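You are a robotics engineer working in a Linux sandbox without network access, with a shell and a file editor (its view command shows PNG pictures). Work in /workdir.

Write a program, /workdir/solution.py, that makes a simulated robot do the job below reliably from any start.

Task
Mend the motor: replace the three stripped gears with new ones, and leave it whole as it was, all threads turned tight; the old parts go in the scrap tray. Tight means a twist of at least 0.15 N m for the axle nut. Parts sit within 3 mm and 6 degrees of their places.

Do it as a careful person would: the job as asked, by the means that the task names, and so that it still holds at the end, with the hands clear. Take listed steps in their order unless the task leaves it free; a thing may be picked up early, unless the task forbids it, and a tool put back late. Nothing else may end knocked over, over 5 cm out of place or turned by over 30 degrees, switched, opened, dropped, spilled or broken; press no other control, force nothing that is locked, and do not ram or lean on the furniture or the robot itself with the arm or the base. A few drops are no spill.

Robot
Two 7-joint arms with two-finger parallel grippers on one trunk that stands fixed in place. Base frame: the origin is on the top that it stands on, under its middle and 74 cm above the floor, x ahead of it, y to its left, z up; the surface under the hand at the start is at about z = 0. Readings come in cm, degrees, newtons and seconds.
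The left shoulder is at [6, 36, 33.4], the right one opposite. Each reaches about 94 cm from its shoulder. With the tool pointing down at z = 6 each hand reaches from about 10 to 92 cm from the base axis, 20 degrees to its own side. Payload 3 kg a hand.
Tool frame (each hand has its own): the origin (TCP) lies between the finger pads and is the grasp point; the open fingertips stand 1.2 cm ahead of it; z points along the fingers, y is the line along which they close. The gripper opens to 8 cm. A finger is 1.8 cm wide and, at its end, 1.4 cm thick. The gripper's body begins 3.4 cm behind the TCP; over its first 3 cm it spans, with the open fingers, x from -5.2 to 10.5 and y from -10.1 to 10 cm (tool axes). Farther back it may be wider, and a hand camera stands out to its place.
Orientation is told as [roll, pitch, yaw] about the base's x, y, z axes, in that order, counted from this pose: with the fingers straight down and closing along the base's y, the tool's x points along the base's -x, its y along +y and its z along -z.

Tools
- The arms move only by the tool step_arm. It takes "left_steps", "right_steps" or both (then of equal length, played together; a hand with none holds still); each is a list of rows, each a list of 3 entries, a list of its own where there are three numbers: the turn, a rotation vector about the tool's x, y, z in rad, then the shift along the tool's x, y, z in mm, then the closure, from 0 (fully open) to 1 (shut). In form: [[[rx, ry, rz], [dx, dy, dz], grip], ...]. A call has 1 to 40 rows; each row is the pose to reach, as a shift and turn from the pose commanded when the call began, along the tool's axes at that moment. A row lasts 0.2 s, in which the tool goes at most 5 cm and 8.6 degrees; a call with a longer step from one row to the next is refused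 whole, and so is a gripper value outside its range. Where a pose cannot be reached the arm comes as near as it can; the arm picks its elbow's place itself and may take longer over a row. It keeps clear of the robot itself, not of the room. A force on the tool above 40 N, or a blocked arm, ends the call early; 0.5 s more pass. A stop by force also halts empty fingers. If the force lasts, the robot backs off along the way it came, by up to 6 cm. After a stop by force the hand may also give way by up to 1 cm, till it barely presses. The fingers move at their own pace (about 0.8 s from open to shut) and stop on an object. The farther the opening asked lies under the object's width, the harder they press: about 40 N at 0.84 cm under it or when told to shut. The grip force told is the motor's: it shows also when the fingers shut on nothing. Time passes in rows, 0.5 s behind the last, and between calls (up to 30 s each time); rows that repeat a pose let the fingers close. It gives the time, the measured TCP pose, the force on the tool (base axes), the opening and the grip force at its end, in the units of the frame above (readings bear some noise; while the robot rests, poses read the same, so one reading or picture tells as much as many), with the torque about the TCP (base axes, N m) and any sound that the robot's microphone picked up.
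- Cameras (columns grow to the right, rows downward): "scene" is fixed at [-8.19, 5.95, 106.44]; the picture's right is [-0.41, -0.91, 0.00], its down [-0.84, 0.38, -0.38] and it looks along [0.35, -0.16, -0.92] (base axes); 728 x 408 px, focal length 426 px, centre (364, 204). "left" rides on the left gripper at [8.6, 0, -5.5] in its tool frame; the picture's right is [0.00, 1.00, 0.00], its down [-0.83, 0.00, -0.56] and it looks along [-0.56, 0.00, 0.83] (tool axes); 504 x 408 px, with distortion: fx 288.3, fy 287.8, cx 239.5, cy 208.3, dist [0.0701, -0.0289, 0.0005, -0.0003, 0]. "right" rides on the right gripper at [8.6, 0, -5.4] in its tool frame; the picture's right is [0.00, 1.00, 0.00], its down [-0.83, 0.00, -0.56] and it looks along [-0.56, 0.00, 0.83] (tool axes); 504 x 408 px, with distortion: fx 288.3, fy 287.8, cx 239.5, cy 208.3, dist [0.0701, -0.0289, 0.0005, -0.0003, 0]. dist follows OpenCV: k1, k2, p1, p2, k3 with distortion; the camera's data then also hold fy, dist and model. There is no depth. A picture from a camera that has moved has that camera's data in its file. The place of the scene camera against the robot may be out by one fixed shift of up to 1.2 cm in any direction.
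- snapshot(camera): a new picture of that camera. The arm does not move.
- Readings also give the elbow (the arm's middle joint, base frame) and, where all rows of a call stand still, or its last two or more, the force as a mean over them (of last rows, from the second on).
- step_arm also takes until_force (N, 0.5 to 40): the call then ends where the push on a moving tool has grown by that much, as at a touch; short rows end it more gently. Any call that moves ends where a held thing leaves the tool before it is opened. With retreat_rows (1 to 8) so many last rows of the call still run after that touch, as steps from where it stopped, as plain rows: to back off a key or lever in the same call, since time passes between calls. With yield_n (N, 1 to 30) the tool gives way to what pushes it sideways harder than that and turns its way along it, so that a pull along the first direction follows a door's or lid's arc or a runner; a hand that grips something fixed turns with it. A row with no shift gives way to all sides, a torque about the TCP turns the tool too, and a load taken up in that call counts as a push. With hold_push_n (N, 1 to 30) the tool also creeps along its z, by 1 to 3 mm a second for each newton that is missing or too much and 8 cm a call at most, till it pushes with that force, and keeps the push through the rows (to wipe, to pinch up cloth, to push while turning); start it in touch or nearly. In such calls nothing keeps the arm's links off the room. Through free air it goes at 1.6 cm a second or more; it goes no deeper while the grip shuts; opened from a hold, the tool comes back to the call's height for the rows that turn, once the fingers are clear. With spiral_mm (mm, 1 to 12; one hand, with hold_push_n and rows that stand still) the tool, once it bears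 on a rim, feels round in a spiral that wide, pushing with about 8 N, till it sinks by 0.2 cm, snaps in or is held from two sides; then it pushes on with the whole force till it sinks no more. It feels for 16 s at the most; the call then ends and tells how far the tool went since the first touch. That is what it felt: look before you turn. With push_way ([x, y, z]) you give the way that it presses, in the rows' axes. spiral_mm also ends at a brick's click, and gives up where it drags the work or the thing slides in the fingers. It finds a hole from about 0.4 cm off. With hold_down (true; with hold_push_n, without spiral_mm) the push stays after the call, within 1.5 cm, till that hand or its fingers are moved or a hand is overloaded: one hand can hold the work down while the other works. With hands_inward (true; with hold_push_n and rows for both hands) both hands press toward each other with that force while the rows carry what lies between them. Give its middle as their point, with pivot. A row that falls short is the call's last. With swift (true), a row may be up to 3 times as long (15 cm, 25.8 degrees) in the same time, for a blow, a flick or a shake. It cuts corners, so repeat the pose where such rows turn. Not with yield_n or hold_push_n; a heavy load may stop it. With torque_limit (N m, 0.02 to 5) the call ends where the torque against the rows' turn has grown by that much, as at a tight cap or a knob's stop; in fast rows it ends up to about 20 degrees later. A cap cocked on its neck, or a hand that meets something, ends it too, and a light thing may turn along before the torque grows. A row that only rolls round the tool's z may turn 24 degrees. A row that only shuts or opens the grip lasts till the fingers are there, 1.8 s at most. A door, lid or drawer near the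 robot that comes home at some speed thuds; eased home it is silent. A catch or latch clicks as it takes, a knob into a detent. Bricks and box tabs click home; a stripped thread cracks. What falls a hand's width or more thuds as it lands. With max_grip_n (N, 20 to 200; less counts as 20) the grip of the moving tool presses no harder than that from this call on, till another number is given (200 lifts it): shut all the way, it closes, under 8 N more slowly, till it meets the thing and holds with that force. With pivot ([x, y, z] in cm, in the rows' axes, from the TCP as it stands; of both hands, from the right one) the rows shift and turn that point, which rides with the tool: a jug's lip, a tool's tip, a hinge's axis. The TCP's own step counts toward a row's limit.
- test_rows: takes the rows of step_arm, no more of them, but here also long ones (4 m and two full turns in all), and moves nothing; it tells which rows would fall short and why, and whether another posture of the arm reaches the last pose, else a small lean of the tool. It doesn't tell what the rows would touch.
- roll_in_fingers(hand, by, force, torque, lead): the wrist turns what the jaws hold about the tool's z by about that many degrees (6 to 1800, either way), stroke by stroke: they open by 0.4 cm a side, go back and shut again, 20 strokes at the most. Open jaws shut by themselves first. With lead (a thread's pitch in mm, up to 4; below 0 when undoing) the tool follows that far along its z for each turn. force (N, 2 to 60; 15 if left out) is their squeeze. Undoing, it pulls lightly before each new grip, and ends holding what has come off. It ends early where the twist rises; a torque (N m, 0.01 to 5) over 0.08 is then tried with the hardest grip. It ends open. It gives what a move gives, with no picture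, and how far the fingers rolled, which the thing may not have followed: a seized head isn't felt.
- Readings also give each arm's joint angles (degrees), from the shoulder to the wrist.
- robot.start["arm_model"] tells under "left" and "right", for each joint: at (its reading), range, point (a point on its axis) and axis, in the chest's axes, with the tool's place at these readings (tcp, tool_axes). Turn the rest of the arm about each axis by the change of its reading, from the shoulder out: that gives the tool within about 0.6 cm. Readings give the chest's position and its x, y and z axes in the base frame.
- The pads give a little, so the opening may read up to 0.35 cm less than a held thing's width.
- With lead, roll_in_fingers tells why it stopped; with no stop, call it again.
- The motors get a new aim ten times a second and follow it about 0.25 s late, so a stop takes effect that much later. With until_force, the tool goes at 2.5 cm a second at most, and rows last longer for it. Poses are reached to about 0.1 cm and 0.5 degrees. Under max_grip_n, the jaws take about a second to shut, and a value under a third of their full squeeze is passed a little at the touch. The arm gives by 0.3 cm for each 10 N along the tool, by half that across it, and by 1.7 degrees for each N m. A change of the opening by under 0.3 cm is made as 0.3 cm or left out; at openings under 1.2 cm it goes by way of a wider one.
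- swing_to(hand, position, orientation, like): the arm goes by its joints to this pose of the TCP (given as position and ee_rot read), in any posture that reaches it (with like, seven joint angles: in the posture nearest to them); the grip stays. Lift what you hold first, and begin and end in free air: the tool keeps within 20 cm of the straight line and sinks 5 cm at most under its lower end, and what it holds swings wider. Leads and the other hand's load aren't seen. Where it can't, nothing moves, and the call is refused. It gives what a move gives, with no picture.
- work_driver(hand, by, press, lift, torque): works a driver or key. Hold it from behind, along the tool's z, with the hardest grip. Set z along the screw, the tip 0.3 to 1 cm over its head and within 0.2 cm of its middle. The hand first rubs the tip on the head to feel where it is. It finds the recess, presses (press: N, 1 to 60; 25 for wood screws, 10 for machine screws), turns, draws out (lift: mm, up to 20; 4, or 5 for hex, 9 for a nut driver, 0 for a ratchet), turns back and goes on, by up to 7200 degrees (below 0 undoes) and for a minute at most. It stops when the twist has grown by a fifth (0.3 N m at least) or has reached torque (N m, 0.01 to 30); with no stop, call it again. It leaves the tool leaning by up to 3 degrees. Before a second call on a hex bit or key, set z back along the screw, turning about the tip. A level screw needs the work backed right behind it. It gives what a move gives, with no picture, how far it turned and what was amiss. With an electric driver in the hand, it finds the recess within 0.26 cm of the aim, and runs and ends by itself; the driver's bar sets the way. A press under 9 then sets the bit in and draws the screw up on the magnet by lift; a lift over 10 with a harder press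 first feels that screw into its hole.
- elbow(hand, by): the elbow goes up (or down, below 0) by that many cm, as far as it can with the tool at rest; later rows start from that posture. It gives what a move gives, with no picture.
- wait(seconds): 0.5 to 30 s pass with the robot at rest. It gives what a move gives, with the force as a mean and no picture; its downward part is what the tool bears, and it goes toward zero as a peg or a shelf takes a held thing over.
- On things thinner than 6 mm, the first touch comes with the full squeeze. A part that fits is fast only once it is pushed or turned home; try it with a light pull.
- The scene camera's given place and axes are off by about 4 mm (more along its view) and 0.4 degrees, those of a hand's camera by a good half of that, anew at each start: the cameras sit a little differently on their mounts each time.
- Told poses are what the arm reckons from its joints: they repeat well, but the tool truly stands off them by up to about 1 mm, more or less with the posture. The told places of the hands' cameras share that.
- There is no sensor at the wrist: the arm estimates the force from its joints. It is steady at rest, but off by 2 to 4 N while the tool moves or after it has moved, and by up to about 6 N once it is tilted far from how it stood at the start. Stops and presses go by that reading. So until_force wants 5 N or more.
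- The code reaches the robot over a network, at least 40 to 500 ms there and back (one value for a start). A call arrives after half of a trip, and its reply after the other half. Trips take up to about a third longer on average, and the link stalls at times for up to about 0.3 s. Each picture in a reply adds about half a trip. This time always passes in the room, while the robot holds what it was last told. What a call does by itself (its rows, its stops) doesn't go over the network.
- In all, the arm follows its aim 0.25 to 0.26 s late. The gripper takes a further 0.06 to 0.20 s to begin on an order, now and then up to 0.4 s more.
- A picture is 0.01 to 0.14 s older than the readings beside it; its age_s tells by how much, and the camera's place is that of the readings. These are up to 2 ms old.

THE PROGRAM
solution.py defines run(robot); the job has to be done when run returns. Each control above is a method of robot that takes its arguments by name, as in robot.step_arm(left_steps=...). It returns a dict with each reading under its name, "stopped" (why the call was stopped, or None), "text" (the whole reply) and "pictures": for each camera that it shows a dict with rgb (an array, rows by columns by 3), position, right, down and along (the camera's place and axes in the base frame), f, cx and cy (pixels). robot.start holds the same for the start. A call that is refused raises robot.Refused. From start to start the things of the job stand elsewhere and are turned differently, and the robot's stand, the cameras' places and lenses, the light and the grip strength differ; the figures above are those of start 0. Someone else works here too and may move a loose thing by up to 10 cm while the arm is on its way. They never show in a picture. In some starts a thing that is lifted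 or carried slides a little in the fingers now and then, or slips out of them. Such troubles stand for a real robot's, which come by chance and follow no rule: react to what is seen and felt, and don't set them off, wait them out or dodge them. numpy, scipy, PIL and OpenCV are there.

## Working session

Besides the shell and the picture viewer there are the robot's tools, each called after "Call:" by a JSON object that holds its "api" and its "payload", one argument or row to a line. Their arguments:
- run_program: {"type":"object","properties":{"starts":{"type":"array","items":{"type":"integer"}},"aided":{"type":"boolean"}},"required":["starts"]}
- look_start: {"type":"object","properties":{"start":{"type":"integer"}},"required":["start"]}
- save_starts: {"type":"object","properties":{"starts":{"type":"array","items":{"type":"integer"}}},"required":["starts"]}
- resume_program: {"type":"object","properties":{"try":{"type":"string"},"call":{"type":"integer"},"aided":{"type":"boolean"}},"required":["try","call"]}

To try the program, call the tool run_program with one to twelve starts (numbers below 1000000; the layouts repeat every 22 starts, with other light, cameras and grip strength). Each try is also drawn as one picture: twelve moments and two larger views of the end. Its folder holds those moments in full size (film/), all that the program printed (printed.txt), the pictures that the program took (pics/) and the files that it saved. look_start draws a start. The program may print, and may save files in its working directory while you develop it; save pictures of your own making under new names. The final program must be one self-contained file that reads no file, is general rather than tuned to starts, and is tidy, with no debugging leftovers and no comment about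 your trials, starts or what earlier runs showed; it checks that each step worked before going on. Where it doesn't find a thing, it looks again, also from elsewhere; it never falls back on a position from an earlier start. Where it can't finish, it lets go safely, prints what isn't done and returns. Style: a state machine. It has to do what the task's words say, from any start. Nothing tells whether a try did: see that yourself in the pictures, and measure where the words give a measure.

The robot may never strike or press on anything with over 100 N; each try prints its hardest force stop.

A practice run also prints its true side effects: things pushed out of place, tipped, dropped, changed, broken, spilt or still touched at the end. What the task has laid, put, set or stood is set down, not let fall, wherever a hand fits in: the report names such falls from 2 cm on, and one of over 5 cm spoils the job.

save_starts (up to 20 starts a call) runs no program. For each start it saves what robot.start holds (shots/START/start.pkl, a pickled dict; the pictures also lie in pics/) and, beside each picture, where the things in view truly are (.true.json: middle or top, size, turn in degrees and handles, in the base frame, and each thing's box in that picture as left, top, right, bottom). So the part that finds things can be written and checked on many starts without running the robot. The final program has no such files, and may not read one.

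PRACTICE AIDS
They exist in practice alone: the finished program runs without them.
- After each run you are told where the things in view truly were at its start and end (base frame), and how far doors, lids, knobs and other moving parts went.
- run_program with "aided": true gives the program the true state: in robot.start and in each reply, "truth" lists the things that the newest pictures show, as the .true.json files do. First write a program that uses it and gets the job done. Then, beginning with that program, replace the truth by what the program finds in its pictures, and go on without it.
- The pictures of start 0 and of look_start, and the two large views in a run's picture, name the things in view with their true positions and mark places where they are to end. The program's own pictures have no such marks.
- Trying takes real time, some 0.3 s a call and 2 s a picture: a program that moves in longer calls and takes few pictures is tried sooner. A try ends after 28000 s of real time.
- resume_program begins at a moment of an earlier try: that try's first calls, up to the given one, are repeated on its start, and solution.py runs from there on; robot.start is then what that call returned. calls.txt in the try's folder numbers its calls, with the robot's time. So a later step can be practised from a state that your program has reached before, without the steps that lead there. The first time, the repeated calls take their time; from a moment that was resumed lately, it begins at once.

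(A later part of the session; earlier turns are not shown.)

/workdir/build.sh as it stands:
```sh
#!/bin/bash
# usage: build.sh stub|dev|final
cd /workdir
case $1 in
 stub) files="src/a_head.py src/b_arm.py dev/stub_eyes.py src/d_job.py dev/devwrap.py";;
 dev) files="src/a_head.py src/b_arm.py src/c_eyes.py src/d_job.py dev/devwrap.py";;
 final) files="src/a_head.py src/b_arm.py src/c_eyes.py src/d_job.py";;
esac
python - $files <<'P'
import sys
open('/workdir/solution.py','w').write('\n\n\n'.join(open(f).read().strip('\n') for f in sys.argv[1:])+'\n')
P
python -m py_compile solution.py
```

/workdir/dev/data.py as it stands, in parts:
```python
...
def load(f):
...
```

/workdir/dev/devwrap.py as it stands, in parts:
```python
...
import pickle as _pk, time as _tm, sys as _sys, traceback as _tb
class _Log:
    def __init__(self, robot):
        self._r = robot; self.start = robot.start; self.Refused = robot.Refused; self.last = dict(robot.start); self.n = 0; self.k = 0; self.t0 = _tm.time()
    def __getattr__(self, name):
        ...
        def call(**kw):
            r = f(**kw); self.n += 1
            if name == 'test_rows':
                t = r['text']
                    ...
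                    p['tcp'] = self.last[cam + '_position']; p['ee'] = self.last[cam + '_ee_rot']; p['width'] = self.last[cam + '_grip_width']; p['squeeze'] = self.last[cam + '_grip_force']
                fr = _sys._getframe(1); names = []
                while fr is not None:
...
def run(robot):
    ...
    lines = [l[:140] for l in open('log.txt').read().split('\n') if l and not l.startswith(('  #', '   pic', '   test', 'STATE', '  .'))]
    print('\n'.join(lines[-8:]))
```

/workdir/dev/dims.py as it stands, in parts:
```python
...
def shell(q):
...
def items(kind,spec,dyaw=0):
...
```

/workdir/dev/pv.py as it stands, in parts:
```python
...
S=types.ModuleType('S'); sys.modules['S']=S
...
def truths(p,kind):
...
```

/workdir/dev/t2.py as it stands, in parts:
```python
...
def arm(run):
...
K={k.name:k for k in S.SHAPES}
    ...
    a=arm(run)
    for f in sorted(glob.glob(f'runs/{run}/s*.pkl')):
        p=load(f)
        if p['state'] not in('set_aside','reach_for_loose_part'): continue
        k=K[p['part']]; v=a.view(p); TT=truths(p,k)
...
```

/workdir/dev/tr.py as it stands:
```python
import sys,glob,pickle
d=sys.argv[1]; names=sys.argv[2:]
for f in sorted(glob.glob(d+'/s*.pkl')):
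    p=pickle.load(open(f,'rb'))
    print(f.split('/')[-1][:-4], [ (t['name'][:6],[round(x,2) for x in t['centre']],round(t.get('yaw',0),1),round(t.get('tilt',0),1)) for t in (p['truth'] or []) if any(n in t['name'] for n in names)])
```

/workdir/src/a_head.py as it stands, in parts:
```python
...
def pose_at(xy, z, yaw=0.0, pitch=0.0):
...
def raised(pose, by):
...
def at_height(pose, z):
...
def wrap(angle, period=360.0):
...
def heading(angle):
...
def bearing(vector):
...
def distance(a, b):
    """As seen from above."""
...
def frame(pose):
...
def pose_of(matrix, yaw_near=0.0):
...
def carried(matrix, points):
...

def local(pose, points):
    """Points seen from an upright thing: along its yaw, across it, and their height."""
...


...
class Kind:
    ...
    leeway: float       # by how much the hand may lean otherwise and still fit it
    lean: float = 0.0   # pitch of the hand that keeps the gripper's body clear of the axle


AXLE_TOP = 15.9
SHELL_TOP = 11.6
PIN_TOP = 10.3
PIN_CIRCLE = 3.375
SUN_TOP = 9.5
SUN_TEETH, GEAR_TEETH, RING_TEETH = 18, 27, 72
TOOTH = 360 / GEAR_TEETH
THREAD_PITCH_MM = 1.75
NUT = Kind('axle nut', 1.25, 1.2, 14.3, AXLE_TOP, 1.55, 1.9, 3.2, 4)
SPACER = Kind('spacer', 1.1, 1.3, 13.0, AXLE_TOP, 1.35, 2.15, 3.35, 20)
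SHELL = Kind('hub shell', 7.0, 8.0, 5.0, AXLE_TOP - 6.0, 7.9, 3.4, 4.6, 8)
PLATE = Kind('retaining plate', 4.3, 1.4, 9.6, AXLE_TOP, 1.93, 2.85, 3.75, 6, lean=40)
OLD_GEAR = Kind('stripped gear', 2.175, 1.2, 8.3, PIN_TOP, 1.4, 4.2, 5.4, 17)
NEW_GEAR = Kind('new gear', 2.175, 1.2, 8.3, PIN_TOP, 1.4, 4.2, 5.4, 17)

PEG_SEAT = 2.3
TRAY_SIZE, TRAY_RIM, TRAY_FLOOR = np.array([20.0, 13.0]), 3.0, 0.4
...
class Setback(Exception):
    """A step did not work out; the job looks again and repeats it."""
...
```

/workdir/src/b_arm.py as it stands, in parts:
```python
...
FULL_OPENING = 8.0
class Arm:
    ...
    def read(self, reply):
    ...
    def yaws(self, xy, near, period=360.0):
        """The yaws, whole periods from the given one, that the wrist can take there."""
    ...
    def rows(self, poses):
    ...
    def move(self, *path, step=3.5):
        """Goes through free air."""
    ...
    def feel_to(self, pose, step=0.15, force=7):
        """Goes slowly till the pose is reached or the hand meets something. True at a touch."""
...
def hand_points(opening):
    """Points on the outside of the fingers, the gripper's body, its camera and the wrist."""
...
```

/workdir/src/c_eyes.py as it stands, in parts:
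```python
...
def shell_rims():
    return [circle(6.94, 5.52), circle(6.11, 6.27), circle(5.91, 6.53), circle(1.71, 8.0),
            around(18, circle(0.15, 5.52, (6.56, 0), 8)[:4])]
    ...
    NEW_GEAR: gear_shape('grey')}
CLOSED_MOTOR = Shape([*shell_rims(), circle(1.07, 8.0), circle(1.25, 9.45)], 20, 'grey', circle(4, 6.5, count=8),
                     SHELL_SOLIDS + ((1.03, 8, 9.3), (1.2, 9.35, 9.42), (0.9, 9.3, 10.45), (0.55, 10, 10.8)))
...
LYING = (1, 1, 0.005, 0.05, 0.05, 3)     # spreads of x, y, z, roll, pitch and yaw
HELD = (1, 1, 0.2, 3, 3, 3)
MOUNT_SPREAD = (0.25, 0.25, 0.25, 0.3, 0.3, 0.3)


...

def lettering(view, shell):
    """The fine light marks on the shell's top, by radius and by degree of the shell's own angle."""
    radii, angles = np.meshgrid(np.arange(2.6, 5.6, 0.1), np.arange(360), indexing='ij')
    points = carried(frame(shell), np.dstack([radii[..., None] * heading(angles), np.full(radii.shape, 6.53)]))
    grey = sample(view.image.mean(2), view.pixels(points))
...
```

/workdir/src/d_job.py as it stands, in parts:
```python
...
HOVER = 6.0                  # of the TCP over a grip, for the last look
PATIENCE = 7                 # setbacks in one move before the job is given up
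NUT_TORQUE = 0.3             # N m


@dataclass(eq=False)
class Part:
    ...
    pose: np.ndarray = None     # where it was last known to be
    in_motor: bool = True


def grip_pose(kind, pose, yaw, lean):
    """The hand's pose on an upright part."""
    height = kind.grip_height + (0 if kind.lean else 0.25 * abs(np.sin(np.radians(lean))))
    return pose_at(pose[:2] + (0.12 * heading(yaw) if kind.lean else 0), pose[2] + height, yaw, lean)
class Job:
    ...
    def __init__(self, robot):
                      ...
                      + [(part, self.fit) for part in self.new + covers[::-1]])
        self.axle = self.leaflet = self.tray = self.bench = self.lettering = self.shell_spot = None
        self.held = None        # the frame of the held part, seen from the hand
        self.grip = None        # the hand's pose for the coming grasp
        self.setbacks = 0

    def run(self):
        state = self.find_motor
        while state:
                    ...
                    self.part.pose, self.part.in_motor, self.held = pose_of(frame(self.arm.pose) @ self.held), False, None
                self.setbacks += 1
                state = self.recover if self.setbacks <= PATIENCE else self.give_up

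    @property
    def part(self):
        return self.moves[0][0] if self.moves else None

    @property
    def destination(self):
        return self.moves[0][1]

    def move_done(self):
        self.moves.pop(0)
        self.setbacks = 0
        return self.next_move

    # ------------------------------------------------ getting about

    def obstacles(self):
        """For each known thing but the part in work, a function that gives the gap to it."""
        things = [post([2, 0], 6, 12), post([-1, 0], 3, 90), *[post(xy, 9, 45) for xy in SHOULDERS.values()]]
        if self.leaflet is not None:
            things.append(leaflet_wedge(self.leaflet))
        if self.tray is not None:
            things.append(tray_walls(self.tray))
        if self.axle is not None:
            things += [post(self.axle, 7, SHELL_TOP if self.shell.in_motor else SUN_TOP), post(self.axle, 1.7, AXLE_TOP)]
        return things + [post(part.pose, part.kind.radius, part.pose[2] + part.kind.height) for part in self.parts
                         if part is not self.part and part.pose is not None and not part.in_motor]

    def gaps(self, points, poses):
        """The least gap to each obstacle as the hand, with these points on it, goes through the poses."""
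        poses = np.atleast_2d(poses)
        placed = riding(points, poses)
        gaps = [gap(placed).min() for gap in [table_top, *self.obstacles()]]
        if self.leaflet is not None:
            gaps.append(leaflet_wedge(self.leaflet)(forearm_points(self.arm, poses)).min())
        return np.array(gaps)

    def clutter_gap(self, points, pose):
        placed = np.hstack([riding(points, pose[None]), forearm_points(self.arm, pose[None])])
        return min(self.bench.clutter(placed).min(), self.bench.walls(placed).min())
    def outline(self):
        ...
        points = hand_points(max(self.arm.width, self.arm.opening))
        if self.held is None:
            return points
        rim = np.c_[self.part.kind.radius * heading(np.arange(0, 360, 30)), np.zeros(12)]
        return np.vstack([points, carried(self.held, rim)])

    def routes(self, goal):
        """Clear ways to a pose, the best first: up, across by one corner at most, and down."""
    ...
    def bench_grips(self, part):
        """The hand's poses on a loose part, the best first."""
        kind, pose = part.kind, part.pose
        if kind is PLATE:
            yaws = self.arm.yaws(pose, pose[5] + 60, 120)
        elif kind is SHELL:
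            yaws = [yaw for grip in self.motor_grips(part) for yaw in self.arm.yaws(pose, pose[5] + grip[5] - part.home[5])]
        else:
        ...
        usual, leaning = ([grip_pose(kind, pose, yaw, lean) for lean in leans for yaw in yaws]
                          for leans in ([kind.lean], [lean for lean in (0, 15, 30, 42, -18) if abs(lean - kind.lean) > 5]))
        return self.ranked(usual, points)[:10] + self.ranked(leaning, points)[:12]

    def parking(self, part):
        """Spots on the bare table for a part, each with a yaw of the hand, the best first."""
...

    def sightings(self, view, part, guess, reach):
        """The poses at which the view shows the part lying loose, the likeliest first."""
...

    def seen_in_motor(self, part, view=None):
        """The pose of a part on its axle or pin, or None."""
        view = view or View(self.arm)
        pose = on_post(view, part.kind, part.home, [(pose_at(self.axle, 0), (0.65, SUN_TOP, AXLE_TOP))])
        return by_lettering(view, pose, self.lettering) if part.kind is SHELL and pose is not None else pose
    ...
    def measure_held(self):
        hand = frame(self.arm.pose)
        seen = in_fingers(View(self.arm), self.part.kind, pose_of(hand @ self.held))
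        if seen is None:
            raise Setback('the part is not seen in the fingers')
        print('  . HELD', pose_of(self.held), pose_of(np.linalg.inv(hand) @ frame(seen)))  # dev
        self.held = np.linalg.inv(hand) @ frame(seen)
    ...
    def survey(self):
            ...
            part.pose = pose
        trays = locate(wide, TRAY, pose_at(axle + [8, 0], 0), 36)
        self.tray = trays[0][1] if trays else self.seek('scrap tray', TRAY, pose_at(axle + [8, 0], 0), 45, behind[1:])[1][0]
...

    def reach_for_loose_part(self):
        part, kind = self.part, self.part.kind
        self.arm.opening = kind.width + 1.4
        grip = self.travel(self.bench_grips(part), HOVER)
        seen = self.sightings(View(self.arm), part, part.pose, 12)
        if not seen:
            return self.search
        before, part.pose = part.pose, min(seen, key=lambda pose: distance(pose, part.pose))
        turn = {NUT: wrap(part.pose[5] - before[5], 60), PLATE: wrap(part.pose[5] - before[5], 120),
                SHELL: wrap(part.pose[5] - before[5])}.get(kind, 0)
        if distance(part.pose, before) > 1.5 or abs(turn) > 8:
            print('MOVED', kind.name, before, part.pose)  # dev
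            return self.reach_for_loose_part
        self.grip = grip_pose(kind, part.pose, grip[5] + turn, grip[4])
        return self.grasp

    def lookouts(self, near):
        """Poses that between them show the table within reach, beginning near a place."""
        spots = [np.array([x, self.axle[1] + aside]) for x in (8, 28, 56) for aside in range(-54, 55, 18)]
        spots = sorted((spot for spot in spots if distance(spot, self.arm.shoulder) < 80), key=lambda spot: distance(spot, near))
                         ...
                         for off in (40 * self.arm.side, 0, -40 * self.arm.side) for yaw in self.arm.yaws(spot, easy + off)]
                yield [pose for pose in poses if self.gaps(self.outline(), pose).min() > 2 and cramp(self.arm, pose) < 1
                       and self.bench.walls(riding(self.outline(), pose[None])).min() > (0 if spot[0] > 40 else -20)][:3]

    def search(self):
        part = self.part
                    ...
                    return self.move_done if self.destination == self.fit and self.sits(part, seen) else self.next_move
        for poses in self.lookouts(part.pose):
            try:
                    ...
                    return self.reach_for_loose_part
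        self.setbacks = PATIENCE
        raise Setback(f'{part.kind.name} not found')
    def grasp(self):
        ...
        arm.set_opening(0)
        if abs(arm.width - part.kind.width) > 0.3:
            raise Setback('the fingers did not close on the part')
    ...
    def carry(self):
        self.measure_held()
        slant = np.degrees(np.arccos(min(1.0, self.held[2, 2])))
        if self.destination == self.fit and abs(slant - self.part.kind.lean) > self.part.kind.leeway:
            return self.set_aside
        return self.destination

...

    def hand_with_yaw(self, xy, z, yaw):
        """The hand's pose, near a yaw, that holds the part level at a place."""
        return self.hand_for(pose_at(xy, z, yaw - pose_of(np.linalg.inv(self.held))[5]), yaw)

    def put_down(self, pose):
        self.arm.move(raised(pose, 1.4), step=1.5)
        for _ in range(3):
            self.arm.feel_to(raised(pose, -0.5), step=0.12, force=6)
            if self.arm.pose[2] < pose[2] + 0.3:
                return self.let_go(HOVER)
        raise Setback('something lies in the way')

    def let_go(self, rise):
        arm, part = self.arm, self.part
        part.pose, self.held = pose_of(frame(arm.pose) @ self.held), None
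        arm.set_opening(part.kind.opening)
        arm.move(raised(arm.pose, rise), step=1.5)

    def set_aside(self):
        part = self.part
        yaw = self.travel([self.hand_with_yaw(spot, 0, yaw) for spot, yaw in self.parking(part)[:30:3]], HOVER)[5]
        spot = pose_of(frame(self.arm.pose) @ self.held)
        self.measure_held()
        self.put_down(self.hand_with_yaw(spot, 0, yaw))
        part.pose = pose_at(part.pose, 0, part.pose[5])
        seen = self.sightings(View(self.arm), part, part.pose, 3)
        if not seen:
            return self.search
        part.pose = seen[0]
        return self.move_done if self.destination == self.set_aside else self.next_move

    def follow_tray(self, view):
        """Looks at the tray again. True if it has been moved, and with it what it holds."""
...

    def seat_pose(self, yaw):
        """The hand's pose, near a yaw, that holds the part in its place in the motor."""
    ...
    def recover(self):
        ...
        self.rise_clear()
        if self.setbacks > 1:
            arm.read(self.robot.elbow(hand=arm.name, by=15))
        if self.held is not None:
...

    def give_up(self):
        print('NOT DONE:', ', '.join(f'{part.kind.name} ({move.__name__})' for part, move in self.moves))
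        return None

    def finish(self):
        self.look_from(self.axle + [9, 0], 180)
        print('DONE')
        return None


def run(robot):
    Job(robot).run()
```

```bash
cd /workdir && cp -r src src_v2 && python - <<'E'
a=open('src/a_head.py').read()
a=a.replace('''def local(pose, points):''','''def slant(matrix):
    """The angle of a frame's z axis from the upright."""
    return np.degrees(np.arccos(np.clip(matrix[2, 2], -1, 1)))


def local(pose, points):''')
a=a.replace('''    lean: float = 0.0   # pitch of the hand that keeps the gripper's body clear of the axle
''','''    lean: float = 0.0   # pitch of the hand that keeps the gripper's body clear of the axle
    reversible: bool = False

    def middle(self, pose):
        return carried(frame(pose), np.array([0, 0, self.height / 2]))

    def rims(self):
        """Points round its underside and its top."""
        return np.vstack([np.c_[self.radius * heading(np.arange(0, 360, 30)), np.full(12, z)] for z in (0, min(self.height, 1.3))])
''')
a=a.replace("2.15, 3.35, 20)","2.15, 3.35, 20, reversible=True)").replace("4.2, 5.4, 17)","4.2, 5.4, 17, reversible=True)")
a=a.replace("SHELL_TOP = 11.6\n","SHELL_DECK = 6.53           # height of the shell's flat top over its underside\n")
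a=a.replace("PEG_SEAT = 2.3","BOARD_TOP, PEG_SEAT = 1.5, 2.3")
open('src/a_head.py','w').write(a)

c=open('src/c_eyes.py').read()
c=c.replace('''CLOSED_MOTOR = Shape(''','''

def all_round(kind, underside, solids):
    """A part's shape with the edges of its underside too."""
    shape = SHAPES[kind]
    inside = np.c_[shape.face[:, :2], np.full(len(shape.face), kind.height / 2)]
    return Shape([shape.edges, *underside], shape.period, shape.colour, inside, solids, enough=0.33)


GEAR_UNDERSIDE = [SHAPES[NEW_GEAR].edges * [1, 1, 0, 1, 1, 1]]
ALL_ROUND = {
    NUT: all_round(NUT, [circle(1.25, 0), circle(0.63, 0, count=24)], [(0.88, 0.08, 1.12), (1.15, 0.05, 0.18)]),
    SPACER: all_round(SPACER, [circle(0.65, 0, count=24)], [(1.05, 0.08, 1.22)]),
    SHELL: all_round(SHELL, [], SHELL_SOLIDS),
    PLATE: all_round(PLATE, [circle(0.65, 0, count=24)], [(1.4, 0.08, 1.32)]),
    OLD_GEAR: all_round(OLD_GEAR, GEAR_UNDERSIDE, [(2.1, 0.08, 1.1)]),
    NEW_GEAR: all_round(NEW_GEAR, GEAR_UNDERSIDE, [(2.1, 0.08, 1.1)])}
CLOSED_MOTOR = Shape(''')
c=c.replace("circle(5.91, 6.53)","circle(5.91, SHELL_DECK)").replace("np.full(radii.shape, 6.53)","np.full(radii.shape, SHELL_DECK)")
c=c.replace("HELD = (1, 1, 0.2, 3, 3, 3)\n","HELD = (1, 1, 0.2, 3, 3, 3)\nTUMBLED = (1, 1, 1, 15, 15, 15)\n")
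c=c.replace('''def lettering(view, shell):''','''def patches(view, kind, guess, reach):
    """The (contrast, place) of patches of a part's size and colour, at the guess's height, the best first."""
    shifts = level_shifts(reach, 0.25 * kind.radius)
    shifts = shifts[view.within(view.pixels(guess[:3] + shifts[:, 0]))]
    inner, outer = (view.coloured(SHAPES[kind].colour, guess[:3] + circle(share * kind.radius, 0, count=12)[:, :3] + shifts).mean(1)
                    for share in (0.6, 1.7))
    contrast = inner - outer
    found = [(contrast[k], guess[:3] + shifts[k, 0]) for k in np.argsort(-contrast)[:150] if contrast[k] > 0.45]
    return [hit for hit in distinct(found, kind.radius) if view.shows(hit[1][None])[0]]


def attitudes(kind, middle):
    """Poses with the given middle that cover the ways in which a part may lie."""
    spins = {NUT: (0, 30), PLATE: range(0, 120, 15)}.get(kind, (0,))
    slants = (0, 20, 40, 65, 90) if kind.reversible else (0, 20, 45, 105, 180) if kind is NUT else (0, 20, 160, 180)
    for tip in slants:
        for way in np.linspace(0, 360, 1 + int(14 * np.sin(np.radians(tip)) ** 0.5), endpoint=False):
            for spin in spins:
                turn = Rotation.from_euler('ZXZ', [way, tip, spin], degrees=True)
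                yield np.r_[middle - turn.apply([0, 0, kind.height / 2]), turn.as_euler('xyz', degrees=True)]


def tumbled(views, kind, middle, solids=()):
    """The likeness and pose of a part that lies any way up near a point, from several views of it."""
    shape, step = ALL_ROUND[kind], max(0.2, 0.07 * kind.radius)
    shifts = np.stack(np.meshgrid(*[step * np.arange(-7, 8)] * 3), -1).reshape(-1, 1, 3)
    blur = round(step * views[0].scale(middle) * 0.6, 1)
    tried = []
    for pose in attitudes(kind, middle):
        colour = np.mean([view.coloured(shape.colour, carried(frame(pose), shape.face) + shifts).mean(1) for view in views], 0)
        likely = np.argsort(-colour)[:1200]
        seen = [view.visible(shape, pose, solids) for view in views]
        scores = colour[likely] * sum(view.match(edges[::1 + len(edges) // 50], pose, shifts[likely], blur)
                                      for view, edges in zip(views, seen))
        tried.append((scores.max(), pose + np.r_[shifts[likely[scores.argmax()], 0], 0, 0, 0]))
    found = []
    for _, pose in sorted(tried, key=lambda entry: -entry[0])[:10]:
        pose = refine(views, shape, pose, TUMBLED, solids, reaches=(2 * blur, 3, 3))
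        spun = [pose_of(frame(pose) @ frame(pose_at([0, 0], 0, spin))) for spin in np.linspace(0, shape.period, 9)]
        pose = max(spun, key=lambda option: sum(likeness(view, shape, option, solids) for view in views))
        pose = refine(views, shape, pose, TUMBLED, solids, reaches=(3, 2, 1.5))
        found.append((np.mean([likeness(view, shape, pose, solids) for view in views]), pose))
    score, pose = max(found, key=lambda entry: entry[0])
    if kind.reversible and slant(frame(pose)) > 90:
        pose = pose_of(frame(pose) @ frame(np.array([0, 0, kind.height, 180, 0, 0])))
    return score, pose


def lettering(view, shell):''')
open('src/c_eyes.py','w').write(c)
E
cat > dev/t9.py <<'E'
import sys,time; sys.path.insert(0,'dev')
from t2 import *
# pairs of views of the same parked part: set_aside (after release) and reach_for_loose_part
for run in ['024_start131','024_start142']:
    a=arm(run); ps=[load(f) for f in sorted(glob.glob(f'runs/{run}/s*.pkl'))]
    for name,k in K.items():
        L=[p for p in ps if p['part']==name and p['state'] in('set_aside','reach_for_loose_part','scrap') and p['squeeze']<5]
        if len(L)<2: continue
        p1,p2=L[0],L[1]
        T=min(truths(p1,k),key=lambda t:S.distance(t,p1['tcp']))
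        vs=[a.view(p1),a.view(p2)]; t=time.time()
        s,q=S.tumbled(vs,k,k.middle(T)+[0.6,-0.5,0.6])
        print(run,name,round(s,2),(q-T)[:3],q[3:],round(time.time()-t,1),'base',np.linalg.norm(vs[0].camera[:3,3]-vs[1].camera[:3,3]).round(1))
        t=time.time(); print('   patches',[(round(float(c),2),(x-k.middle(T)).round(1)) for c,x in S.patches(vs[0],k,S.pose_at(p1['tcp'],T[2]+k.height/2),24)],round(time.time()-t,1))
E
python dev/t9.py
```

```text
024_start131 axle nut 0.33 [-0.14 -0.31 -0.44] [ 3.17  1.08 70.1 ] 3.1 base 0.2
   patches [(0.85, array([ 0.1, -0.3,  0. ])), (0.75, array([-5.6,  9.1,  0. ])), (0.61, array([-13.1,  -7.2,   0. ])), (0.58, array([ -3.1, -10.9,   0. ])), (0.58, array([-15.3,  -8.4,   0. ])), (0.54, array([-2.4,  9.4,  0. ])), (0.48, array([ 11.6, -10. ,   0. ]))] 0.0
024_start131 spacer 0.87 [-0.01 -0.   -0.05] [  0.03  -0.56 -80.16] 1.5 base 6.1
   patches [(1.0, array([-0. ,  0.1,  0. ]))] 0.0
024_start131 hub shell 0.12 [-0.21  0.11 11.11] [ 181.92   -0.85 -100.23] 1.9 base 4.7
   patches [(0.92, array([ 3.4, -0.1, -0. ]))] 0.0
024_start131 retaining plate 0.79 [-0.1  -0.03 -0.01] [ -0.27  -0.34 -20.3 ] 4.4 base 0.2
   patches [(0.6, array([ -5.5, -10.8,   0. ])), (0.55, array([ -3.3, -15.1,   0. ]))] 0.0
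024_start131 stripped gear 0.65 [-0.06 -0.04  0.02] [ 0.26 -0.26 15.6 ] 2.2 base 8.8
   patches [(1.0, array([0.5, 0. , 0. ]))] 0.0
024_start131 new gear 0.15 [ 0.16 -1.41  0.38] [ 67.07  -2.61 -22.  ] 2.4 base 7.7
   patches [(0.71, array([-1.1, -0. ,  0. ])), (0.7, array([ 1.1, -8.2,  0. ])), (0.65, array([-13.6,  -6.5,   0. ])), (0.64, array([-3.8,  6.5,  0. ])), (0.62, array([1.6, 1.6, 0. ])), (0.57, array([-10.9,   6.5,   0. ])), (0.51, array([-8.2,  6.5,  0. ]))] 0.0
024_start142 axle nut 0.48 [ 0.14 -0.05  0.4 ] [ 0.6  -7.87 70.07] 2.5 base 8.7
   patches [(0.96, array([0.7, 0. , 0. ])), (0.5, array([ 22.2, -14.3,   0. ])), (0.47, array([ 21.6, -11.5,   0. ]))] 0.0
024_start142 spacer 0.91 [ 0.1  -0.04 -0.09] [   1.11    0.2  -119.97] 1.9 base 5.9
   patches [(1.0, array([0.2, 0. , 0. ]))] 0.0
024_start142 hub shell 0.62 [ 0.12 -0.07  0.03] [-0.19  0.04  0.5 ] 2.2 base 0.2
   patches [(0.75, array([1.9, 3.4, 0. ])), (0.65, array([ 0.1, 20.9,  0. ]))] 0.0
024_start142 retaining plate 0.77 [ 0.03 -0.1   0.03] [  -0.91   -0.76 -124.5 ] 5.1 base 0.1
   patches [(0.73, array([  1.2, -17.2,   0. ])), (0.47, array([-3.1,  1.1,  0. ])), (0.47, array([ 1.2, -2.1,  0. ]))] 0.0
024_start142 stripped gear 0.59 [ 0.04  0.09 -0.05] [ 0.21 -0.07  1.64] 2.1 base 11.9
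   patches [(0.66, array([2.2, 1.6, 0. ])), (0.65, array([0.1, 0.5, 0. ])), (0.64, array([4.4, 1. , 0. ])), (0.63, array([ 1.7, 23.9,  0. ]))] 0.0
024_start142 new gear 0.47 [ 0.02  0.06 -0.01] [ 0.03 -0.21  0.43] 2.2 base 7.6
   patches [(0.74, array([1.1, 0. , 0. ])), (0.73, array([-1.6,  8.2,  0. ])), (0.61, array([ 0. , -7.6,  0. ])), (0.59, array([-19. ,   6.6,   0. ])), (0.57, array([ 2.2, -5.4,  0. ])), (0.55, array([-14.1,   1.1,   0. ])), (0.53, array([-1.6, 20.1,  0. ])), (0.52, array([13.1, 15.3,  0. ]))] 0.0
```

```bash
cd /workdir && python dev/tr.py runs/024_start131 shell nut | grep -E "set_aside|reach_for" | cut -c1-200; grep -E "MOVED|FOUND|SPIRAL|TWIST" runs/024_start131/log.txt runs/024_start142/log.txt | cut -c1-200
```

```text
s008_set_aside_axle [('hub sh', [15.0, -8.0, 9.0], -90.0, 0), ('axle n', [37.9, 26.2, 6.6], -78.0, 1)]
s009_set_aside_axle [('hub sh', [15.0, -8.0, 9.0], -90.0, 0), ('axle n', [37.9, 26.1, 0.6], -78.0, 0)]
s011_set_aside_spacer [('hub sh', [15.0, -8.0, 9.0], -90.0, 0), ('axle n', [37.9, 26.1, 0.6], -78.0, 0)]
s012_set_aside_spacer [('hub sh', [15.0, -8.0, 9.0], -90.0, 0), ('axle n', [37.9, 26.1, 0.6], -78.0, 0)]
s014_set_aside_hub [('hub sh', [47.9, 31.9, 10.1], 24.0, 0), ('axle n', [37.9, 26.1, 0.6], -78.0, 0)]
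s015_set_aside_hub [('hub sh', [48.1, 32.0, 4.0], 24.0, 0), ('axle n', [37.9, 26.1, 0.6], -78.0, 0)]
s018_set_aside_retaining [('hub sh', [48.1, 32.0, 4.0], 24.0, 0), ('axle n', [37.9, 26.1, 0.6], -78.0, 0)]
s019_set_aside_retaining [('hub sh', [48.1, 32.0, 4.0], 24.0, 0), ('axle n', [37.9, 26.1, 0.6], -78.0, 0)]
s029_reach_for_loose_part_new [('hub sh', [48.1, 32.0, 4.0], 24.0, 0), ('axle n', [37.9, 26.1, 0.6], -78.0, 0)]
s033_reach_for_loose_part_new [('hub sh', [48.1, 32.0, 4.0], 24.0, 0), ('axle n', [37.9, 26.1, 0.6], -78.0, 0)]
s037_reach_for_loose_part_new [('hub sh', [48.1, 32.0, 4.0], 24.0, 0), ('axle n', [37.9, 26.1, 0.6], -78.0, 0)]
s041_reach_for_loose_part_retaining [('hub sh', [48.1, 32.0, 4.0], 24.0, 0), ('axle n', [37.9, 26.1, 0.6], -78.0, 0)]
s045_reach_for_loose_part_hub [('hub sh', [48.1, 32.0, 4.0], 24.0, 0), ('axle n', [37.9, 26.1, 0.6], -78.0, 0)]
s049_reach_for_loose_part_spacer [('hub sh', [15.0, -8.0, 9.0], -90.0, 0), ('axle n', [37.9, 26.1, 0.6], -78.0, 0)]
s053_reach_for_loose_part_axle [('hub sh', [15.0, -8.0, 9.0], -90.0, 0), ('axle n', [37.9, 26.1, 0.6], -78.0, 0)]
runs/024_start131/log.txt:SPIRAL new gear [-0.07 -0.02 -0.15 -0.21  0.39  0.18]
runs/024_start131/log.txt:SPIRAL new gear [ 0.02  0.03 -0.15  0.19 -0.11 -0.17]
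runs/024_start142/log.txt:SPIRAL new gear [ 0.01  0.01 -0.14 -0.11 -0.11 -0.15]
runs/024_start142/log.txt:SPIRAL new gear [ 0.01 -0.03 -0.16  0.01 -0.01  0.14]
runs/024_start142/log.txt:SPIRAL spacer [ 0.02  0.04 -0.24 -0.21 -0.02  0.  ]
runs/024_start142/log.txt:SPIRAL axle nut [-0.    0.01 -0.04  0.1   0.41 -0.  ]
```

```bash
cd /workdir && python - <<'E'
d=open('src/d_job.py').read()
def rep(old,new,n=1):
    global d
    assert d.count(old)>=1, old
    d=d.replace(old,new)
def between(a,b,new):
    global d
    i=d.index(a); j=d.index(b,i); d=d[:i]+new+d[j:]

rep("NUT_TORQUE = 0.3             # N m\n","NUT_TORQUE = 0.3             # N m\nLEANS = (-19, 45)            # the range of the hand's pitch with the fingertips at the table\n")
rep("    in_motor: bool = True\n","""    in_motor: bool = True

    @property
    def upright(self):
        return slant(frame(self.pose)) < 1
""")
rep("self.axle = self.leaflet = self.tray = self.bench = self.lettering = self.shell_spot = None","self.axle = self.leaflet = self.tray = self.board = self.bench = self.lettering = self.shell_spot = None")
rep("        self.setbacks = 0\n\n    def run(self):","        self.setbacks = 0\n        self.checked = False\n\n    def run(self):")
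between("        if self.axle is not None:\n            things +=","    def gaps(",'''        if self.axle is not None:
            things += [post(self.axle, 7, SHELL.seat + SHELL_DECK - 0.3 if self.shell.in_motor else OLD_GEAR.seat - 0.3),
                       post(self.axle, 1.7, AXLE_TOP)]
        for part in self.parts:
            if part is not self.part and part.pose is not None:
                kind, z = part.kind, part.pose[2]
                things += [post(part.pose, kind.radius, z + min(kind.height, SHELL_DECK) - 0.3), post(part.pose, 1.1, z + kind.height)]
        return things

''')
between("        if self.held is None:\n            return points\n","    def routes(",'''        return points if self.held is None else np.vstack([points, carried(self.held, self.part.kind.rims())])

''')
rep('''        kind, pose = part.kind, part.pose
        if kind is PLATE:
            yaws''','''        kind, pose = part.kind, part.pose
        if not part.upright:
            return self.righting_grips(part)
        if kind is PLATE:
            yaws''')
rep("(0, 15, 30, 42, -18)","(0, 15, 30, *LEANS)")
rep('''    def parking(self, part):''','''    def righting_grips(self, part):
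        """The hand's poses on a part that has tipped, from which a turn of the wrist sets it upright
        or at least over the edge on which it would fall back."""
        kind, matrix = part.kind, frame(part.pose)
        tip, toward = slant(matrix), bearing(matrix[:3, 2])
        level = carried(matrix, kind.rims())[:, 2].min() + 1.6
        place = carried(matrix, np.array([0, 0, kind.grip_height if tip < 45 else kind.height / 2]))
        place[2] = max(place[2], level - 0.2)
        if tip > 160:
            options = [(yaw, sign) for yaw in self.arm.yaws(place, 0, 30) for sign in (1, -1)]
        else:
            options = [(yaw, sign) for sign in (1, -1) for off in ((0, 25, -25, 50, -50) if tip < 25 else (0,))
                       for yaw in self.arm.yaws(place, toward + 90 - 90 * sign + off)]
        grips = []
        for lean in (LEANS[0], 0, 15, 30, LEANS[1]):
            for yaw, sign in options:
                needed = lean - sign * tip
                if abs(needed - np.clip(needed, *LEANS)) < max(42, tip - 63):
                    grips.append((abs(needed - np.clip(needed, *LEANS)), pose_at(place, place[2] + 0.004 * abs(lean), yaw, lean)))
        points = hand_points(kind.width + 1.8)
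        return [grip for least in (1, 30, 180) for grip in self.ranked([grip for rest, grip in grips if rest < least], points)[:6]]

    def parking(self, part):''')

between("    def sightings(","    def seen_in_motor(",'''    def may_be(self, view, part, point):
        """Whether what the view shows at a point is neither another loose part nor a picture on the leaflet."""
        others = [other for other in self.parts if other is not part and other.pose is not None
                  and (other.kind is part.kind or not other.in_motor) and other.kind is not SHELL]
        gaps = [np.linalg.norm(view.pixels(other.kind.middle(other.pose)) - view.pixels(point)) / view.scale(point) for other in others]
        return min(gaps, default=2) > 1.2 and leaflet_wedge(self.leaflet)(np.linspace(point, view.camera[:3, 3])).min() > -0.5

    def sightings(self, view, part, guess, reach):
        """The poses at which the view shows the part lying loose and upright, the likeliest first."""
        found = [pose for _, pose in locate(view, SHAPES[part.kind], pose_at(guess, guess[2]), reach)
                 if self.may_be(view, part, part.kind.middle(pose))]
        return [by_lettering(view, pose, self.lettering) for pose in found] if part.kind is SHELL else found

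    def clues(self, view, part):
        """Points where the view shows something like the part, on any surface it may have fallen on, the best first."""
        kind, here = part.kind, self.arm.pose
        tops = [SHELL.seat + SHELL_DECK] if self.shell.in_motor else [OLD_GEAR.seat, SUN_TOP, PIN_TOP]
        surfaces = [(here, 0, 24), (self.board, BOARD_TOP, 14), (self.board, PEG_SEAT, 14), *[(self.axle, z, 7) for z in tops]]
        if not self.shell.in_motor and part is not self.shell:
            surfaces.append((self.shell.pose, SHELL_DECK, 6))
        found = [(1 + score, kind.middle(pose)) for xy, z, reach in surfaces if distance(xy, here) < 24 + reach
                 for score, pose in locate(view, SHAPES[kind], pose_at(xy, z), reach)]
        found += [hit for xy, z, reach in surfaces[:2] for hit in patches(view, kind, pose_at(xy, z + kind.height / 2), reach)
                  if z or self.bench.room(hit[1]) > -1 or self.in_tray(hit[1])]
        return [point for _, point in distinct(found, 1.2) if self.may_be(view, part, point)]

    def examine(self, part, point):
        """Looks closely from two sides. The pose of the part, however it lies near the point, or None."""
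        kind, views = part.kind, []
        for _ in range(2):
            poses = [pose_at(point[:2] + aside * heading(yaw), point[2] + kind.height / 2 + rise, yaw)
                     for aside, rise in ((-1, 6), (0, 9), (2, 12), (3, 17)) for yaw in self.arm.yaws(point, 0, 30)
                     if all(abs(wrap(yaw - pose_of(view.hand)[5])) > 55 for view in views)]
            poses = [pose for pose in poses if self.has_room(pose) and self.open_sight(pose, point)]
            try:
                self.travel(sorted(poses, key=lambda pose: pose[2] + abs(pose[5] - self.arm.pose[5]) / 40)[:8], 0)
            except Setback:
                return None
            views.append(View(self.arm))
        score, pose = tumbled(views, kind, point, [self.axle_solid])
        print('  . EXAMINE', point, score, pose)  # dev
        if score < ALL_ROUND[kind].enough:
            return None
        if slant(frame(pose)) < (12 if kind is NUT else 5):
            pose = pose_at(kind.middle(pose), max(0.0, kind.middle(pose)[2] - kind.height / 2), pose[5])
        return by_lettering(views[1], pose, self.lettering) if kind is SHELL else pose

    def has_room(self, pose):
        points = self.outline()
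        return (self.gaps(points, pose).min() > 2 and cramp(self.arm, pose) < 1
                and (pose[0] < 40 or self.bench.walls(riding(points, pose[None])).min() > 0))

    def open_sight(self, pose, point):
        line = np.linspace(carried(frame(pose), self.arm.camera_place), point, 20)[:-4]
        return min(gap(line).min() for gap in self.obstacles()) > -0.6

    def in_tray(self, point):
        along, across, z = local(self.tray, point[:3])
        return abs(along) < TRAY_SIZE[0] / 2 - 0.8 and abs(across) < TRAY_SIZE[1] / 2 - 0.8 and z < TRAY_RIM

    @property
    def axle_solid(self):
        return pose_at(self.axle, 0), (0.65, SUN_TOP, AXLE_TOP)

''')
rep("[(pose_at(self.axle, 0), (0.65, SUN_TOP, AXLE_TOP))]","[self.axle_solid]")
rep('''        hand = frame(self.arm.pose)
        seen = in_fingers''','''        hand = frame(self.arm.pose)
        if slant(self.held) > 50:
            return
        seen = in_fingers''')
rep("        trays = locate(wide","        self.board = np.mean([part.pose[:2] for part in self.new], 0)\n        trays = locate(wide")

between("    def reach_for_loose_part(","    def lookouts(",'''    def reach_for_loose_part(self):
        part, kind = self.part, self.part.kind
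        self.arm.opening = kind.width + (1.4 if part.upright else 1.8)
        self.grip = self.travel(self.bench_grips(part), HOVER)
        if not part.upright:
            return self.grasp
        seen = self.sightings(View(self.arm), part, part.pose, 12)
        if not seen:
            return self.search
        before, part.pose = part.pose, min(seen, key=lambda pose: distance(pose, part.pose))
        turn = {NUT: wrap(part.pose[5] - before[5], 60), PLATE: wrap(part.pose[5] - before[5], 120),
                SHELL: wrap(part.pose[5] - before[5])}.get(kind, 0)
        if distance(part.pose, before) > 1.5 or abs(turn) > 8:
            print('MOVED', kind.name, before, part.pose)  # dev
            return self.reach_for_loose_part
        self.grip = grip_pose(kind, part.pose, self.grip[5] + turn, self.grip[4])
        return self.grasp

''')
between("                yield [pose for pose in poses if self.gaps","    def search(",'''                yield [pose for pose in poses if self.has_room(pose)][:3]

''')
between("        for poses in self.lookouts(part.pose):","        self.setbacks = PATIENCE",'''        examined = []
        for poses in self.lookouts(part.pose):
            try:
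                self.travel(poses, 0)
            except Setback:
                continue
            for point in self.clues(View(self.arm), part)[:3]:
                if all(np.linalg.norm(point - other) > 1 for other in examined):
                    examined.append(point)
                    seen = self.examine(part, point)
                    if seen is not None:
                        print('FOUND', seen)  # dev
                        part.pose = seen
                        scrapped = self.destination == self.scrap and self.in_tray(part.kind.middle(seen))
                        return self.move_done if scrapped else self.reach_for_loose_part
''')
rep("        if abs(arm.width - part.kind.width) > 0.3:","        if abs(arm.width - part.kind.width) > (0.3 if part.upright else 0.7):")
between("        slant = np.degrees(np.arccos(min","        return self.destination",'''        if self.destination == self.fit and abs(slant(self.held) - self.part.kind.lean) > self.part.kind.leeway:
            return self.set_aside
''')
between("    def hand_with_yaw(","    def put_down(",'''    def hand_with_yaw(self, xy, z, yaw):
        """The hand's pose, near a yaw, that holds the part level at a place."""
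        up = self.held[:3, 2]
        hand = np.array([0, 0, 0, np.degrees(np.arcsin(up[1])), np.degrees(np.arctan2(-up[0], up[2])), yaw])
        hand[:3] = np.r_[xy[:2], z] - (frame(hand) @ self.held)[:3, 3]
        return hand

    def setting_down(self, xy, z, yaw, tip=0.0):
        """The hand's pose with the part on a surface, as near to level, or to the given tip, as the hand can lean."""
        hand = self.hand_with_yaw(xy, z, yaw)
        if abs(hand[4]) > 150:
            hand[4] = -180 * np.sign(self.grip[4])
        hand[4] = np.clip(hand[4] + tip, LEANS[0] - 1, LEANS[1] + 1)
        lowest = np.vstack([carried(self.held, self.part.kind.rims()), hand_points(self.arm.width)[:4]])
        return raised(hand, z - carried(frame(hand), lowest)[:, 2].min())

''')
between("    def set_aside(","    def follow_tray(",'''    def set_aside(self):
        part = self.part
        yaw = self.travel([self.setting_down(spot, 0, yaw) for spot, yaw in self.parking(part)[:30:3]], HOVER)[5]
        spot = pose_of(frame(self.arm.pose) @ self.held)
        self.measure_held()
        self.put_down(self.setting_down(spot, 0, yaw))
        seen = self.sightings(View(self.arm), part, at_height(part.pose, 0), 3) if slant(frame(part.pose)) < 12 else None
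        if not seen:
            return self.search
        part.pose = seen[0]
        return self.move_done if self.destination == self.set_aside else self.next_move

''')
between("    def follow_tray(","    def seat_pose(",'''    @property
    def scrapped(self):
        return [gear for gear in self.old if not gear.in_motor and gear is not self.part]

    def follow_tray(self, view):
        """Looks at the tray again. True if it has been moved, and with it what it holds."""
        found = locate(view, TRAY, self.tray, 12, turn=45)
        if not found or (distance(found[0][1], self.tray) < 1.2 and abs(found[0][1][5] - self.tray[5]) < 6):
            return False
        shift, self.tray = frame(found[0][1]) @ np.linalg.inv(frame(self.tray)), found[0][1]
        print('TRAY MOVED', self.tray)  # dev
        for gear in self.scrapped:
            gear.pose = pose_of(shift @ frame(gear.pose))
        return True

    def scrap(self):
        arm, part = self.arm, self.part
        spots = [carried(frame(self.tray), np.array([along, across, 0]))[:2]
                 for along in np.linspace(-6.6, 6.6, 7) for across in (-3.1, 0, 3.1)]
        spots = [spot for spot in spots if all(distance(spot, gear.pose) > 4.8 for gear in self.scrapped)]
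        poses = [self.setting_down(spot, TRAY_FLOOR, yaw, tip)
                 for spot in sorted(spots, key=lambda spot: -distance(spot, arm.shoulder))[:6]
                 for yaw in arm.yaws(spot, 0, 15) for tip in (0, 12, 24)]
        pose = self.travel(self.ranked(poses, hand_points(OLD_GEAR.opening))[:20], 14)
        if self.follow_tray(View(arm)):
            return self.scrap
        self.put_down(pose)
        view = View(arm)
        seen = self.sightings(view, part, at_height(part.pose, TRAY_FLOOR), 3)
        if not seen:
            return self.search
        part.pose = seen[0]
        around = part.pose[:3] + circle(2.6, 0)[:, :3]
        if view.coloured('red', around[view.shows(around)]).mean() < 0.4:
            raise Setback('the gear does not lie in the tray')
        return self.move_done

''')
between("    def give_up(","def run(robot)",'''    def give_up(self):
        """Puts down what the hand holds and withdraws."""
        for step in (self.rise_clear, self.set_aside if self.held is not None else self.rise_clear, self.withdraw):
            try:
                step()
            except (Setback, self.robot.Refused) as setback:
                print(f'{step.__name__}: {setback}')
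        print('Not done:', ', '.join(f'{move.__name__} {part.kind.name}' for part, move in self.moves) or 'the last check')
        return None

    def withdraw(self):
        if self.held is not None:
            self.arm.feel_to(raised(self.arm.pose, -carried(frame(self.arm.pose), self.outline())[:, 2].min()))
            self.let_go(HOVER)
        self.arm.move(raised(self.arm.pose, max(0.0, CRUISE + 5 - self.arm.pose[2])))

    def finish(self):
        """Looks once more whether the old gears still lie in the tray, and leaves the hand clear of everything."""
        if not self.checked:
            self.checked = True
            self.travel(next(poses for poses in self.lookouts(self.tray) if poses), 0)
            view = View(self.arm)
            self.follow_tray(view)
            self.moves = [(gear, self.scrap) for gear in self.old
                          if not self.sightings(view, gear, at_height(gear.pose, TRAY_FLOOR), 2)]
            if self.moves:
                print('RECHECK', len(self.moves))  # dev
                return self.search
        self.withdraw()
        print('The motor is mended.')
        return None


''')
open('src/d_job.py','w').write(d)
E
grep -n "hand_for\|SHELL_TOP" src/*.py; ./build.sh dev
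```

```text
src/d_job.py:495:    def hand_for(self, pose, yaw_near):
src/d_job.py:586:        return self.hand_for(pose_at(home, kind.seat, natural + turn), yaw + turn)
```

```bash
cd /workdir && python - <<'E'
d=open('src/d_job.py').read()
def rep(old,new):
    global d
    assert d.count(old)==1, (d.count(old),old)
    d=d.replace(old,new)
def between(a,b,new):
    global d
    i=d.index(a); j=d.index(b,i); d=d[:i]+new+d[j:]
rep("        if abs(hand[4]) > 150:\n            hand[4] = -180 * np.sign(self.grip[4])\n","")
rep("hand = np.array([0, 0, 0, np.degrees(np.arcsin(up[1])), np.degrees(np.arctan2(-up[0], up[2])), yaw])","hand = np.r_[0, 0, 0, np.degrees(np.arctan2([up[1], -up[0]], [max(up[2], 0.5), up[2]])), yaw]")
rep("PATIENCE = 7                 # setbacks in one move before the job is given up","PATIENCE = 14                # setbacks, searches and second tries in one move before the job is given up")
between("    def run(self):","    @property\n    def part(",'''    def run(self):
        state = self.find_motor
        while state:
            state = self.attempt(state) if self.setbacks <= PATIENCE else self.give_up()

    def attempt(self, state):
        print('STATE', state.__name__, self.moves[0][0].kind.name if self.moves else '')  # dev
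        try:
            return state()
        except (Setback, self.robot.Refused) as setback:
            print(f'{state.__name__}: {setback}')
            if isinstance(setback, Slipped) and self.held is not None:
                self.part.pose, self.part.in_motor, self.held = pose_of(frame(self.arm.pose) @ self.held), False, None
            self.setbacks += 1
            return self.recover

''')
between("        hand = frame(self.arm.pose)\n        if slant(self.held) > 50","        print('  . HELD'",'''        if slant(self.held) > 50:
            return
        kind, hand, view = self.part.kind, frame(self.arm.pose), View(self.arm)
        guess = pose_of(hand @ self.held)
        seen = in_fingers(view, kind, guess)
        if seen is None:
            score, seen = tumbled([view], kind, kind.middle(guess))
            print('TUMBLED IN HAND', score, seen)  # dev
            if score < ALL_ROUND[kind].enough:
                raise Setback('the part is not seen in the fingers')
''')
rep("            print('MOVED', kind.name, before, part.pose)  # dev\n","            print('MOVED', kind.name, before, part.pose)  # dev\n            self.setbacks += 1\n")
rep("        part = self.part\n        self.arm.opening = FULL_OPENING\n","        part = self.part\n        self.arm.opening = FULL_OPENING\n        self.setbacks += 1\n")
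rep("        self.setbacks = PATIENCE\n","        self.setbacks += PATIENCE // 2\n")
rep("self.part.kind.leeway:\n            return self.set_aside","self.part.kind.leeway:\n            self.setbacks += 1\n            return self.set_aside")
rep("            return self.scrap\n        self.put_down(pose)","            self.setbacks += 1\n            return self.scrap\n        self.put_down(pose)")
between("        for step in (self.rise_clear,","        print('Not done:'",'''        self.attempt(self.rise_clear)
        if self.held is not None:
            self.attempt(self.set_aside)
        self.attempt(self.withdraw)
''')
rep("        if self.setbacks > 1:\n            arm.read","        if self.setbacks > 2:\n            arm.read")
open('src/d_job.py','w').write(d)
E
./build.sh dev; grep -n -B4 -A3 "left the" runs/023_start101/log.txt runs/024_start132/log.txt | cut -c1-260 | head -40
```

```text
runs/023_start101/log.txt-61-   pic s011_lift_spacer (call 57)
runs/023_start101/log.txt-62-STATE set_aside spacer
runs/023_start101/log.txt-63-  . SPOT spacer [array([ 53.98,  32.16,   1.34,  -0.2 ,   0.1 , -49.76])]
runs/023_start101/log.txt-64-  # 59 265.7 r329   [47.53,28.66,18.81] [0.0,0.4,-58.2] [-0.7,-0.6,-0.4] 2.12 [8.7,-7.2,1.3,151.2,-0.1,36.2,-48.0]  
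runs/023_start101/log.txt:65:  # 60 267.2 r330   [54.02,32.1,13.85] [-0.6,0.0,-50.0] [-0.2,0.2,0.3] 0.0 [5.9,8.5,-1.3,140.8,1.2,31.1,-46.4] STOP stopped in row 6 (left hand): the held thing left the tool ['heard: thud']
runs/023_start101/log.txt:66:set_aside: the part has left the fingers
runs/023_start101/log.txt-67-STATE recover spacer
runs/023_start101/log.txt-68-   pic s012_recover_spacer (call 61)
runs/023_start101/log.txt-69-  # 62 268.8 r331   [54.03,32.08,13.85] [-0.5,-0.1,-50.1] [-0.4,0.2,0.1] 5.38 [5.9,8.5,-1.3,140.8,1.2,31.0,-46.4]  
--
runs/024_start132/log.txt-236-  # 179 480.9 r770  {'until_force': 7} [24.88,-28.15,3.63] [-0.1,0.1,-119.8] [1.0,-0.7,-0.9] 5.71 [43.3,52.8,34.4,95.2,-39.7,45.0,-23.4]  
runs/024_start132/log.txt-237-  # 180 482.6 r772   [24.87,-28.15,3.6] [-0.1,0.1,-120.2] [1.1,-1.2,-0.2] 4.2 [43.3,52.8,34.5,95.2,-39.8,45.0,-23.8]  
runs/024_start132/log.txt-238-STATE lift new gear
runs/024_start132/log.txt-239-  # 181 484.1 r775   [24.86,-28.13,6.17] [-0.1,0.1,-120.2] [1.8,-2.0,-0.4] 4.2 [42.2,50.0,36.0,96.4,-38.3,46.7,-24.5]  
runs/024_start132/log.txt:240:  # 182 485.3 r777   [24.86,-28.09,8.61] [0.0,0.0,-120.2] [0.7,-0.5,0.2] 0.34 [41.1,47.4,37.4,97.3,-36.9,48.3,-25.2] STOP stopped in row 2 (left hand): the held thing left the tool 
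runs/024_start132/log.txt:241:lift: the part has left the fingers
runs/024_start132/log.txt-242-STATE recover new gear
runs/024_start132/log.txt-243-   pic s034_recover_new (call 183)
runs/024_start132/log.txt-244-  # 184 486.8 r778   [24.88,-28.1,8.62] [0.0,0.0,-120.2] [0.7,-0.5,0.3] 5.35 [41.1,47.4,37.4,97.3,-36.9,48.3,-25.2]  
```

```bash
cd /workdir && python - <<'E'
w=open('dev/devwrap.py').read()
w=w.replace('''class _Log:
    def __init__(self, robot):
''','''_CHAOS = 0.0
_ONLY = None
def _job():
    fr = _sys._getframe(1); last = None
    while fr is not None:
        if fr.f_code.co_name == 'attempt': return fr.f_locals['self'], last
        last = fr.f_code.co_name; fr = fr.f_back
    return None, ''
class _Log:
    def chaos(self, kw):
        job, state = _job()
        if not _CHAOS or job is None or job.held is None or len(kw) > 1 or state not in ('lift', 'set_aside', 'scrap', 'fit'): return False
        key = list(kw)[0]; rows = kw[key]; move = len(job.moves)
        if move not in self.plan:
            self.plan[move] = int(self.rng.integers(3, 36)) if self.rng.random() < _CHAOS and (_ONLY is None or job.part.kind.name in _ONLY) else 10 ** 6
        if rows[0][2] < 1 or len(rows) < 2: return False
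        k = self.plan[move]; self.plan[move] -= len(rows)
        if k >= len(rows): return False
        self.plan[move] = 10 ** 6
        g = 1 - (job.arm.width + 1.2) / 8
        kw[key] = rows[:k] + [[r[0], r[1], g] for r in rows[k:k + 3]]
        return True
    def __init__(self, robot):
        self.plan = {}; self.rng = np.random.default_rng(int(robot.start['pictures']['scene']['rgb'].sum()) + _SEED)
''').replace("_ONLY = None\n","_ONLY = None\n_SEED = 0\n")
w=w.replace('''            r = f(**kw); self.n += 1
''','''            drop = name == 'step_arm' and self.chaos(kw)
            r = f(**kw); self.n += 1
            if drop:
                r = dict(f(**{list(kw)[0]: [[[0, 0, 0], [0, 0, 0], 1]]})); r['stopped'] = 'CHAOS the held thing left the tool'; self.n += 1
                print('CHAOS drop')
''')
a=w.index("                fr = _sys._getframe(1); names = []"); b=w.index("                p['part']")
w=w[:a]+"                job, p['state'] = _job()\n"+w[b:]
w=w.replace("print('\\n'.join(lines[-8:]))","print('\\n'.join(lines[-4:]))")
open('dev/devwrap.py','w').write(w)
E
cat > dev/sum.sh <<'E'
#!/bin/bash
# sum.sh runprefix : the notable lines of each log
for d in runs/$1*; do echo "== $d $(grep -c '^STATE' $d/log.txt) states, t=$(grep '^  # ' $d/log.txt | tail -1 | awk '{print $3}')"; awk '/^STATE/{s=$2" "$3} /^  # /{n=$2} !/^(  #|   pic|   test|STATE|  \.|SPIRAL)/{print "  ["n" "s"] "$0}' $d/log.txt | sed 's/np.float64//g' | cut -c1-${2:-170}; done
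E
chmod +x dev/sum.sh; ./build.sh dev
```

```text
(no output)
```

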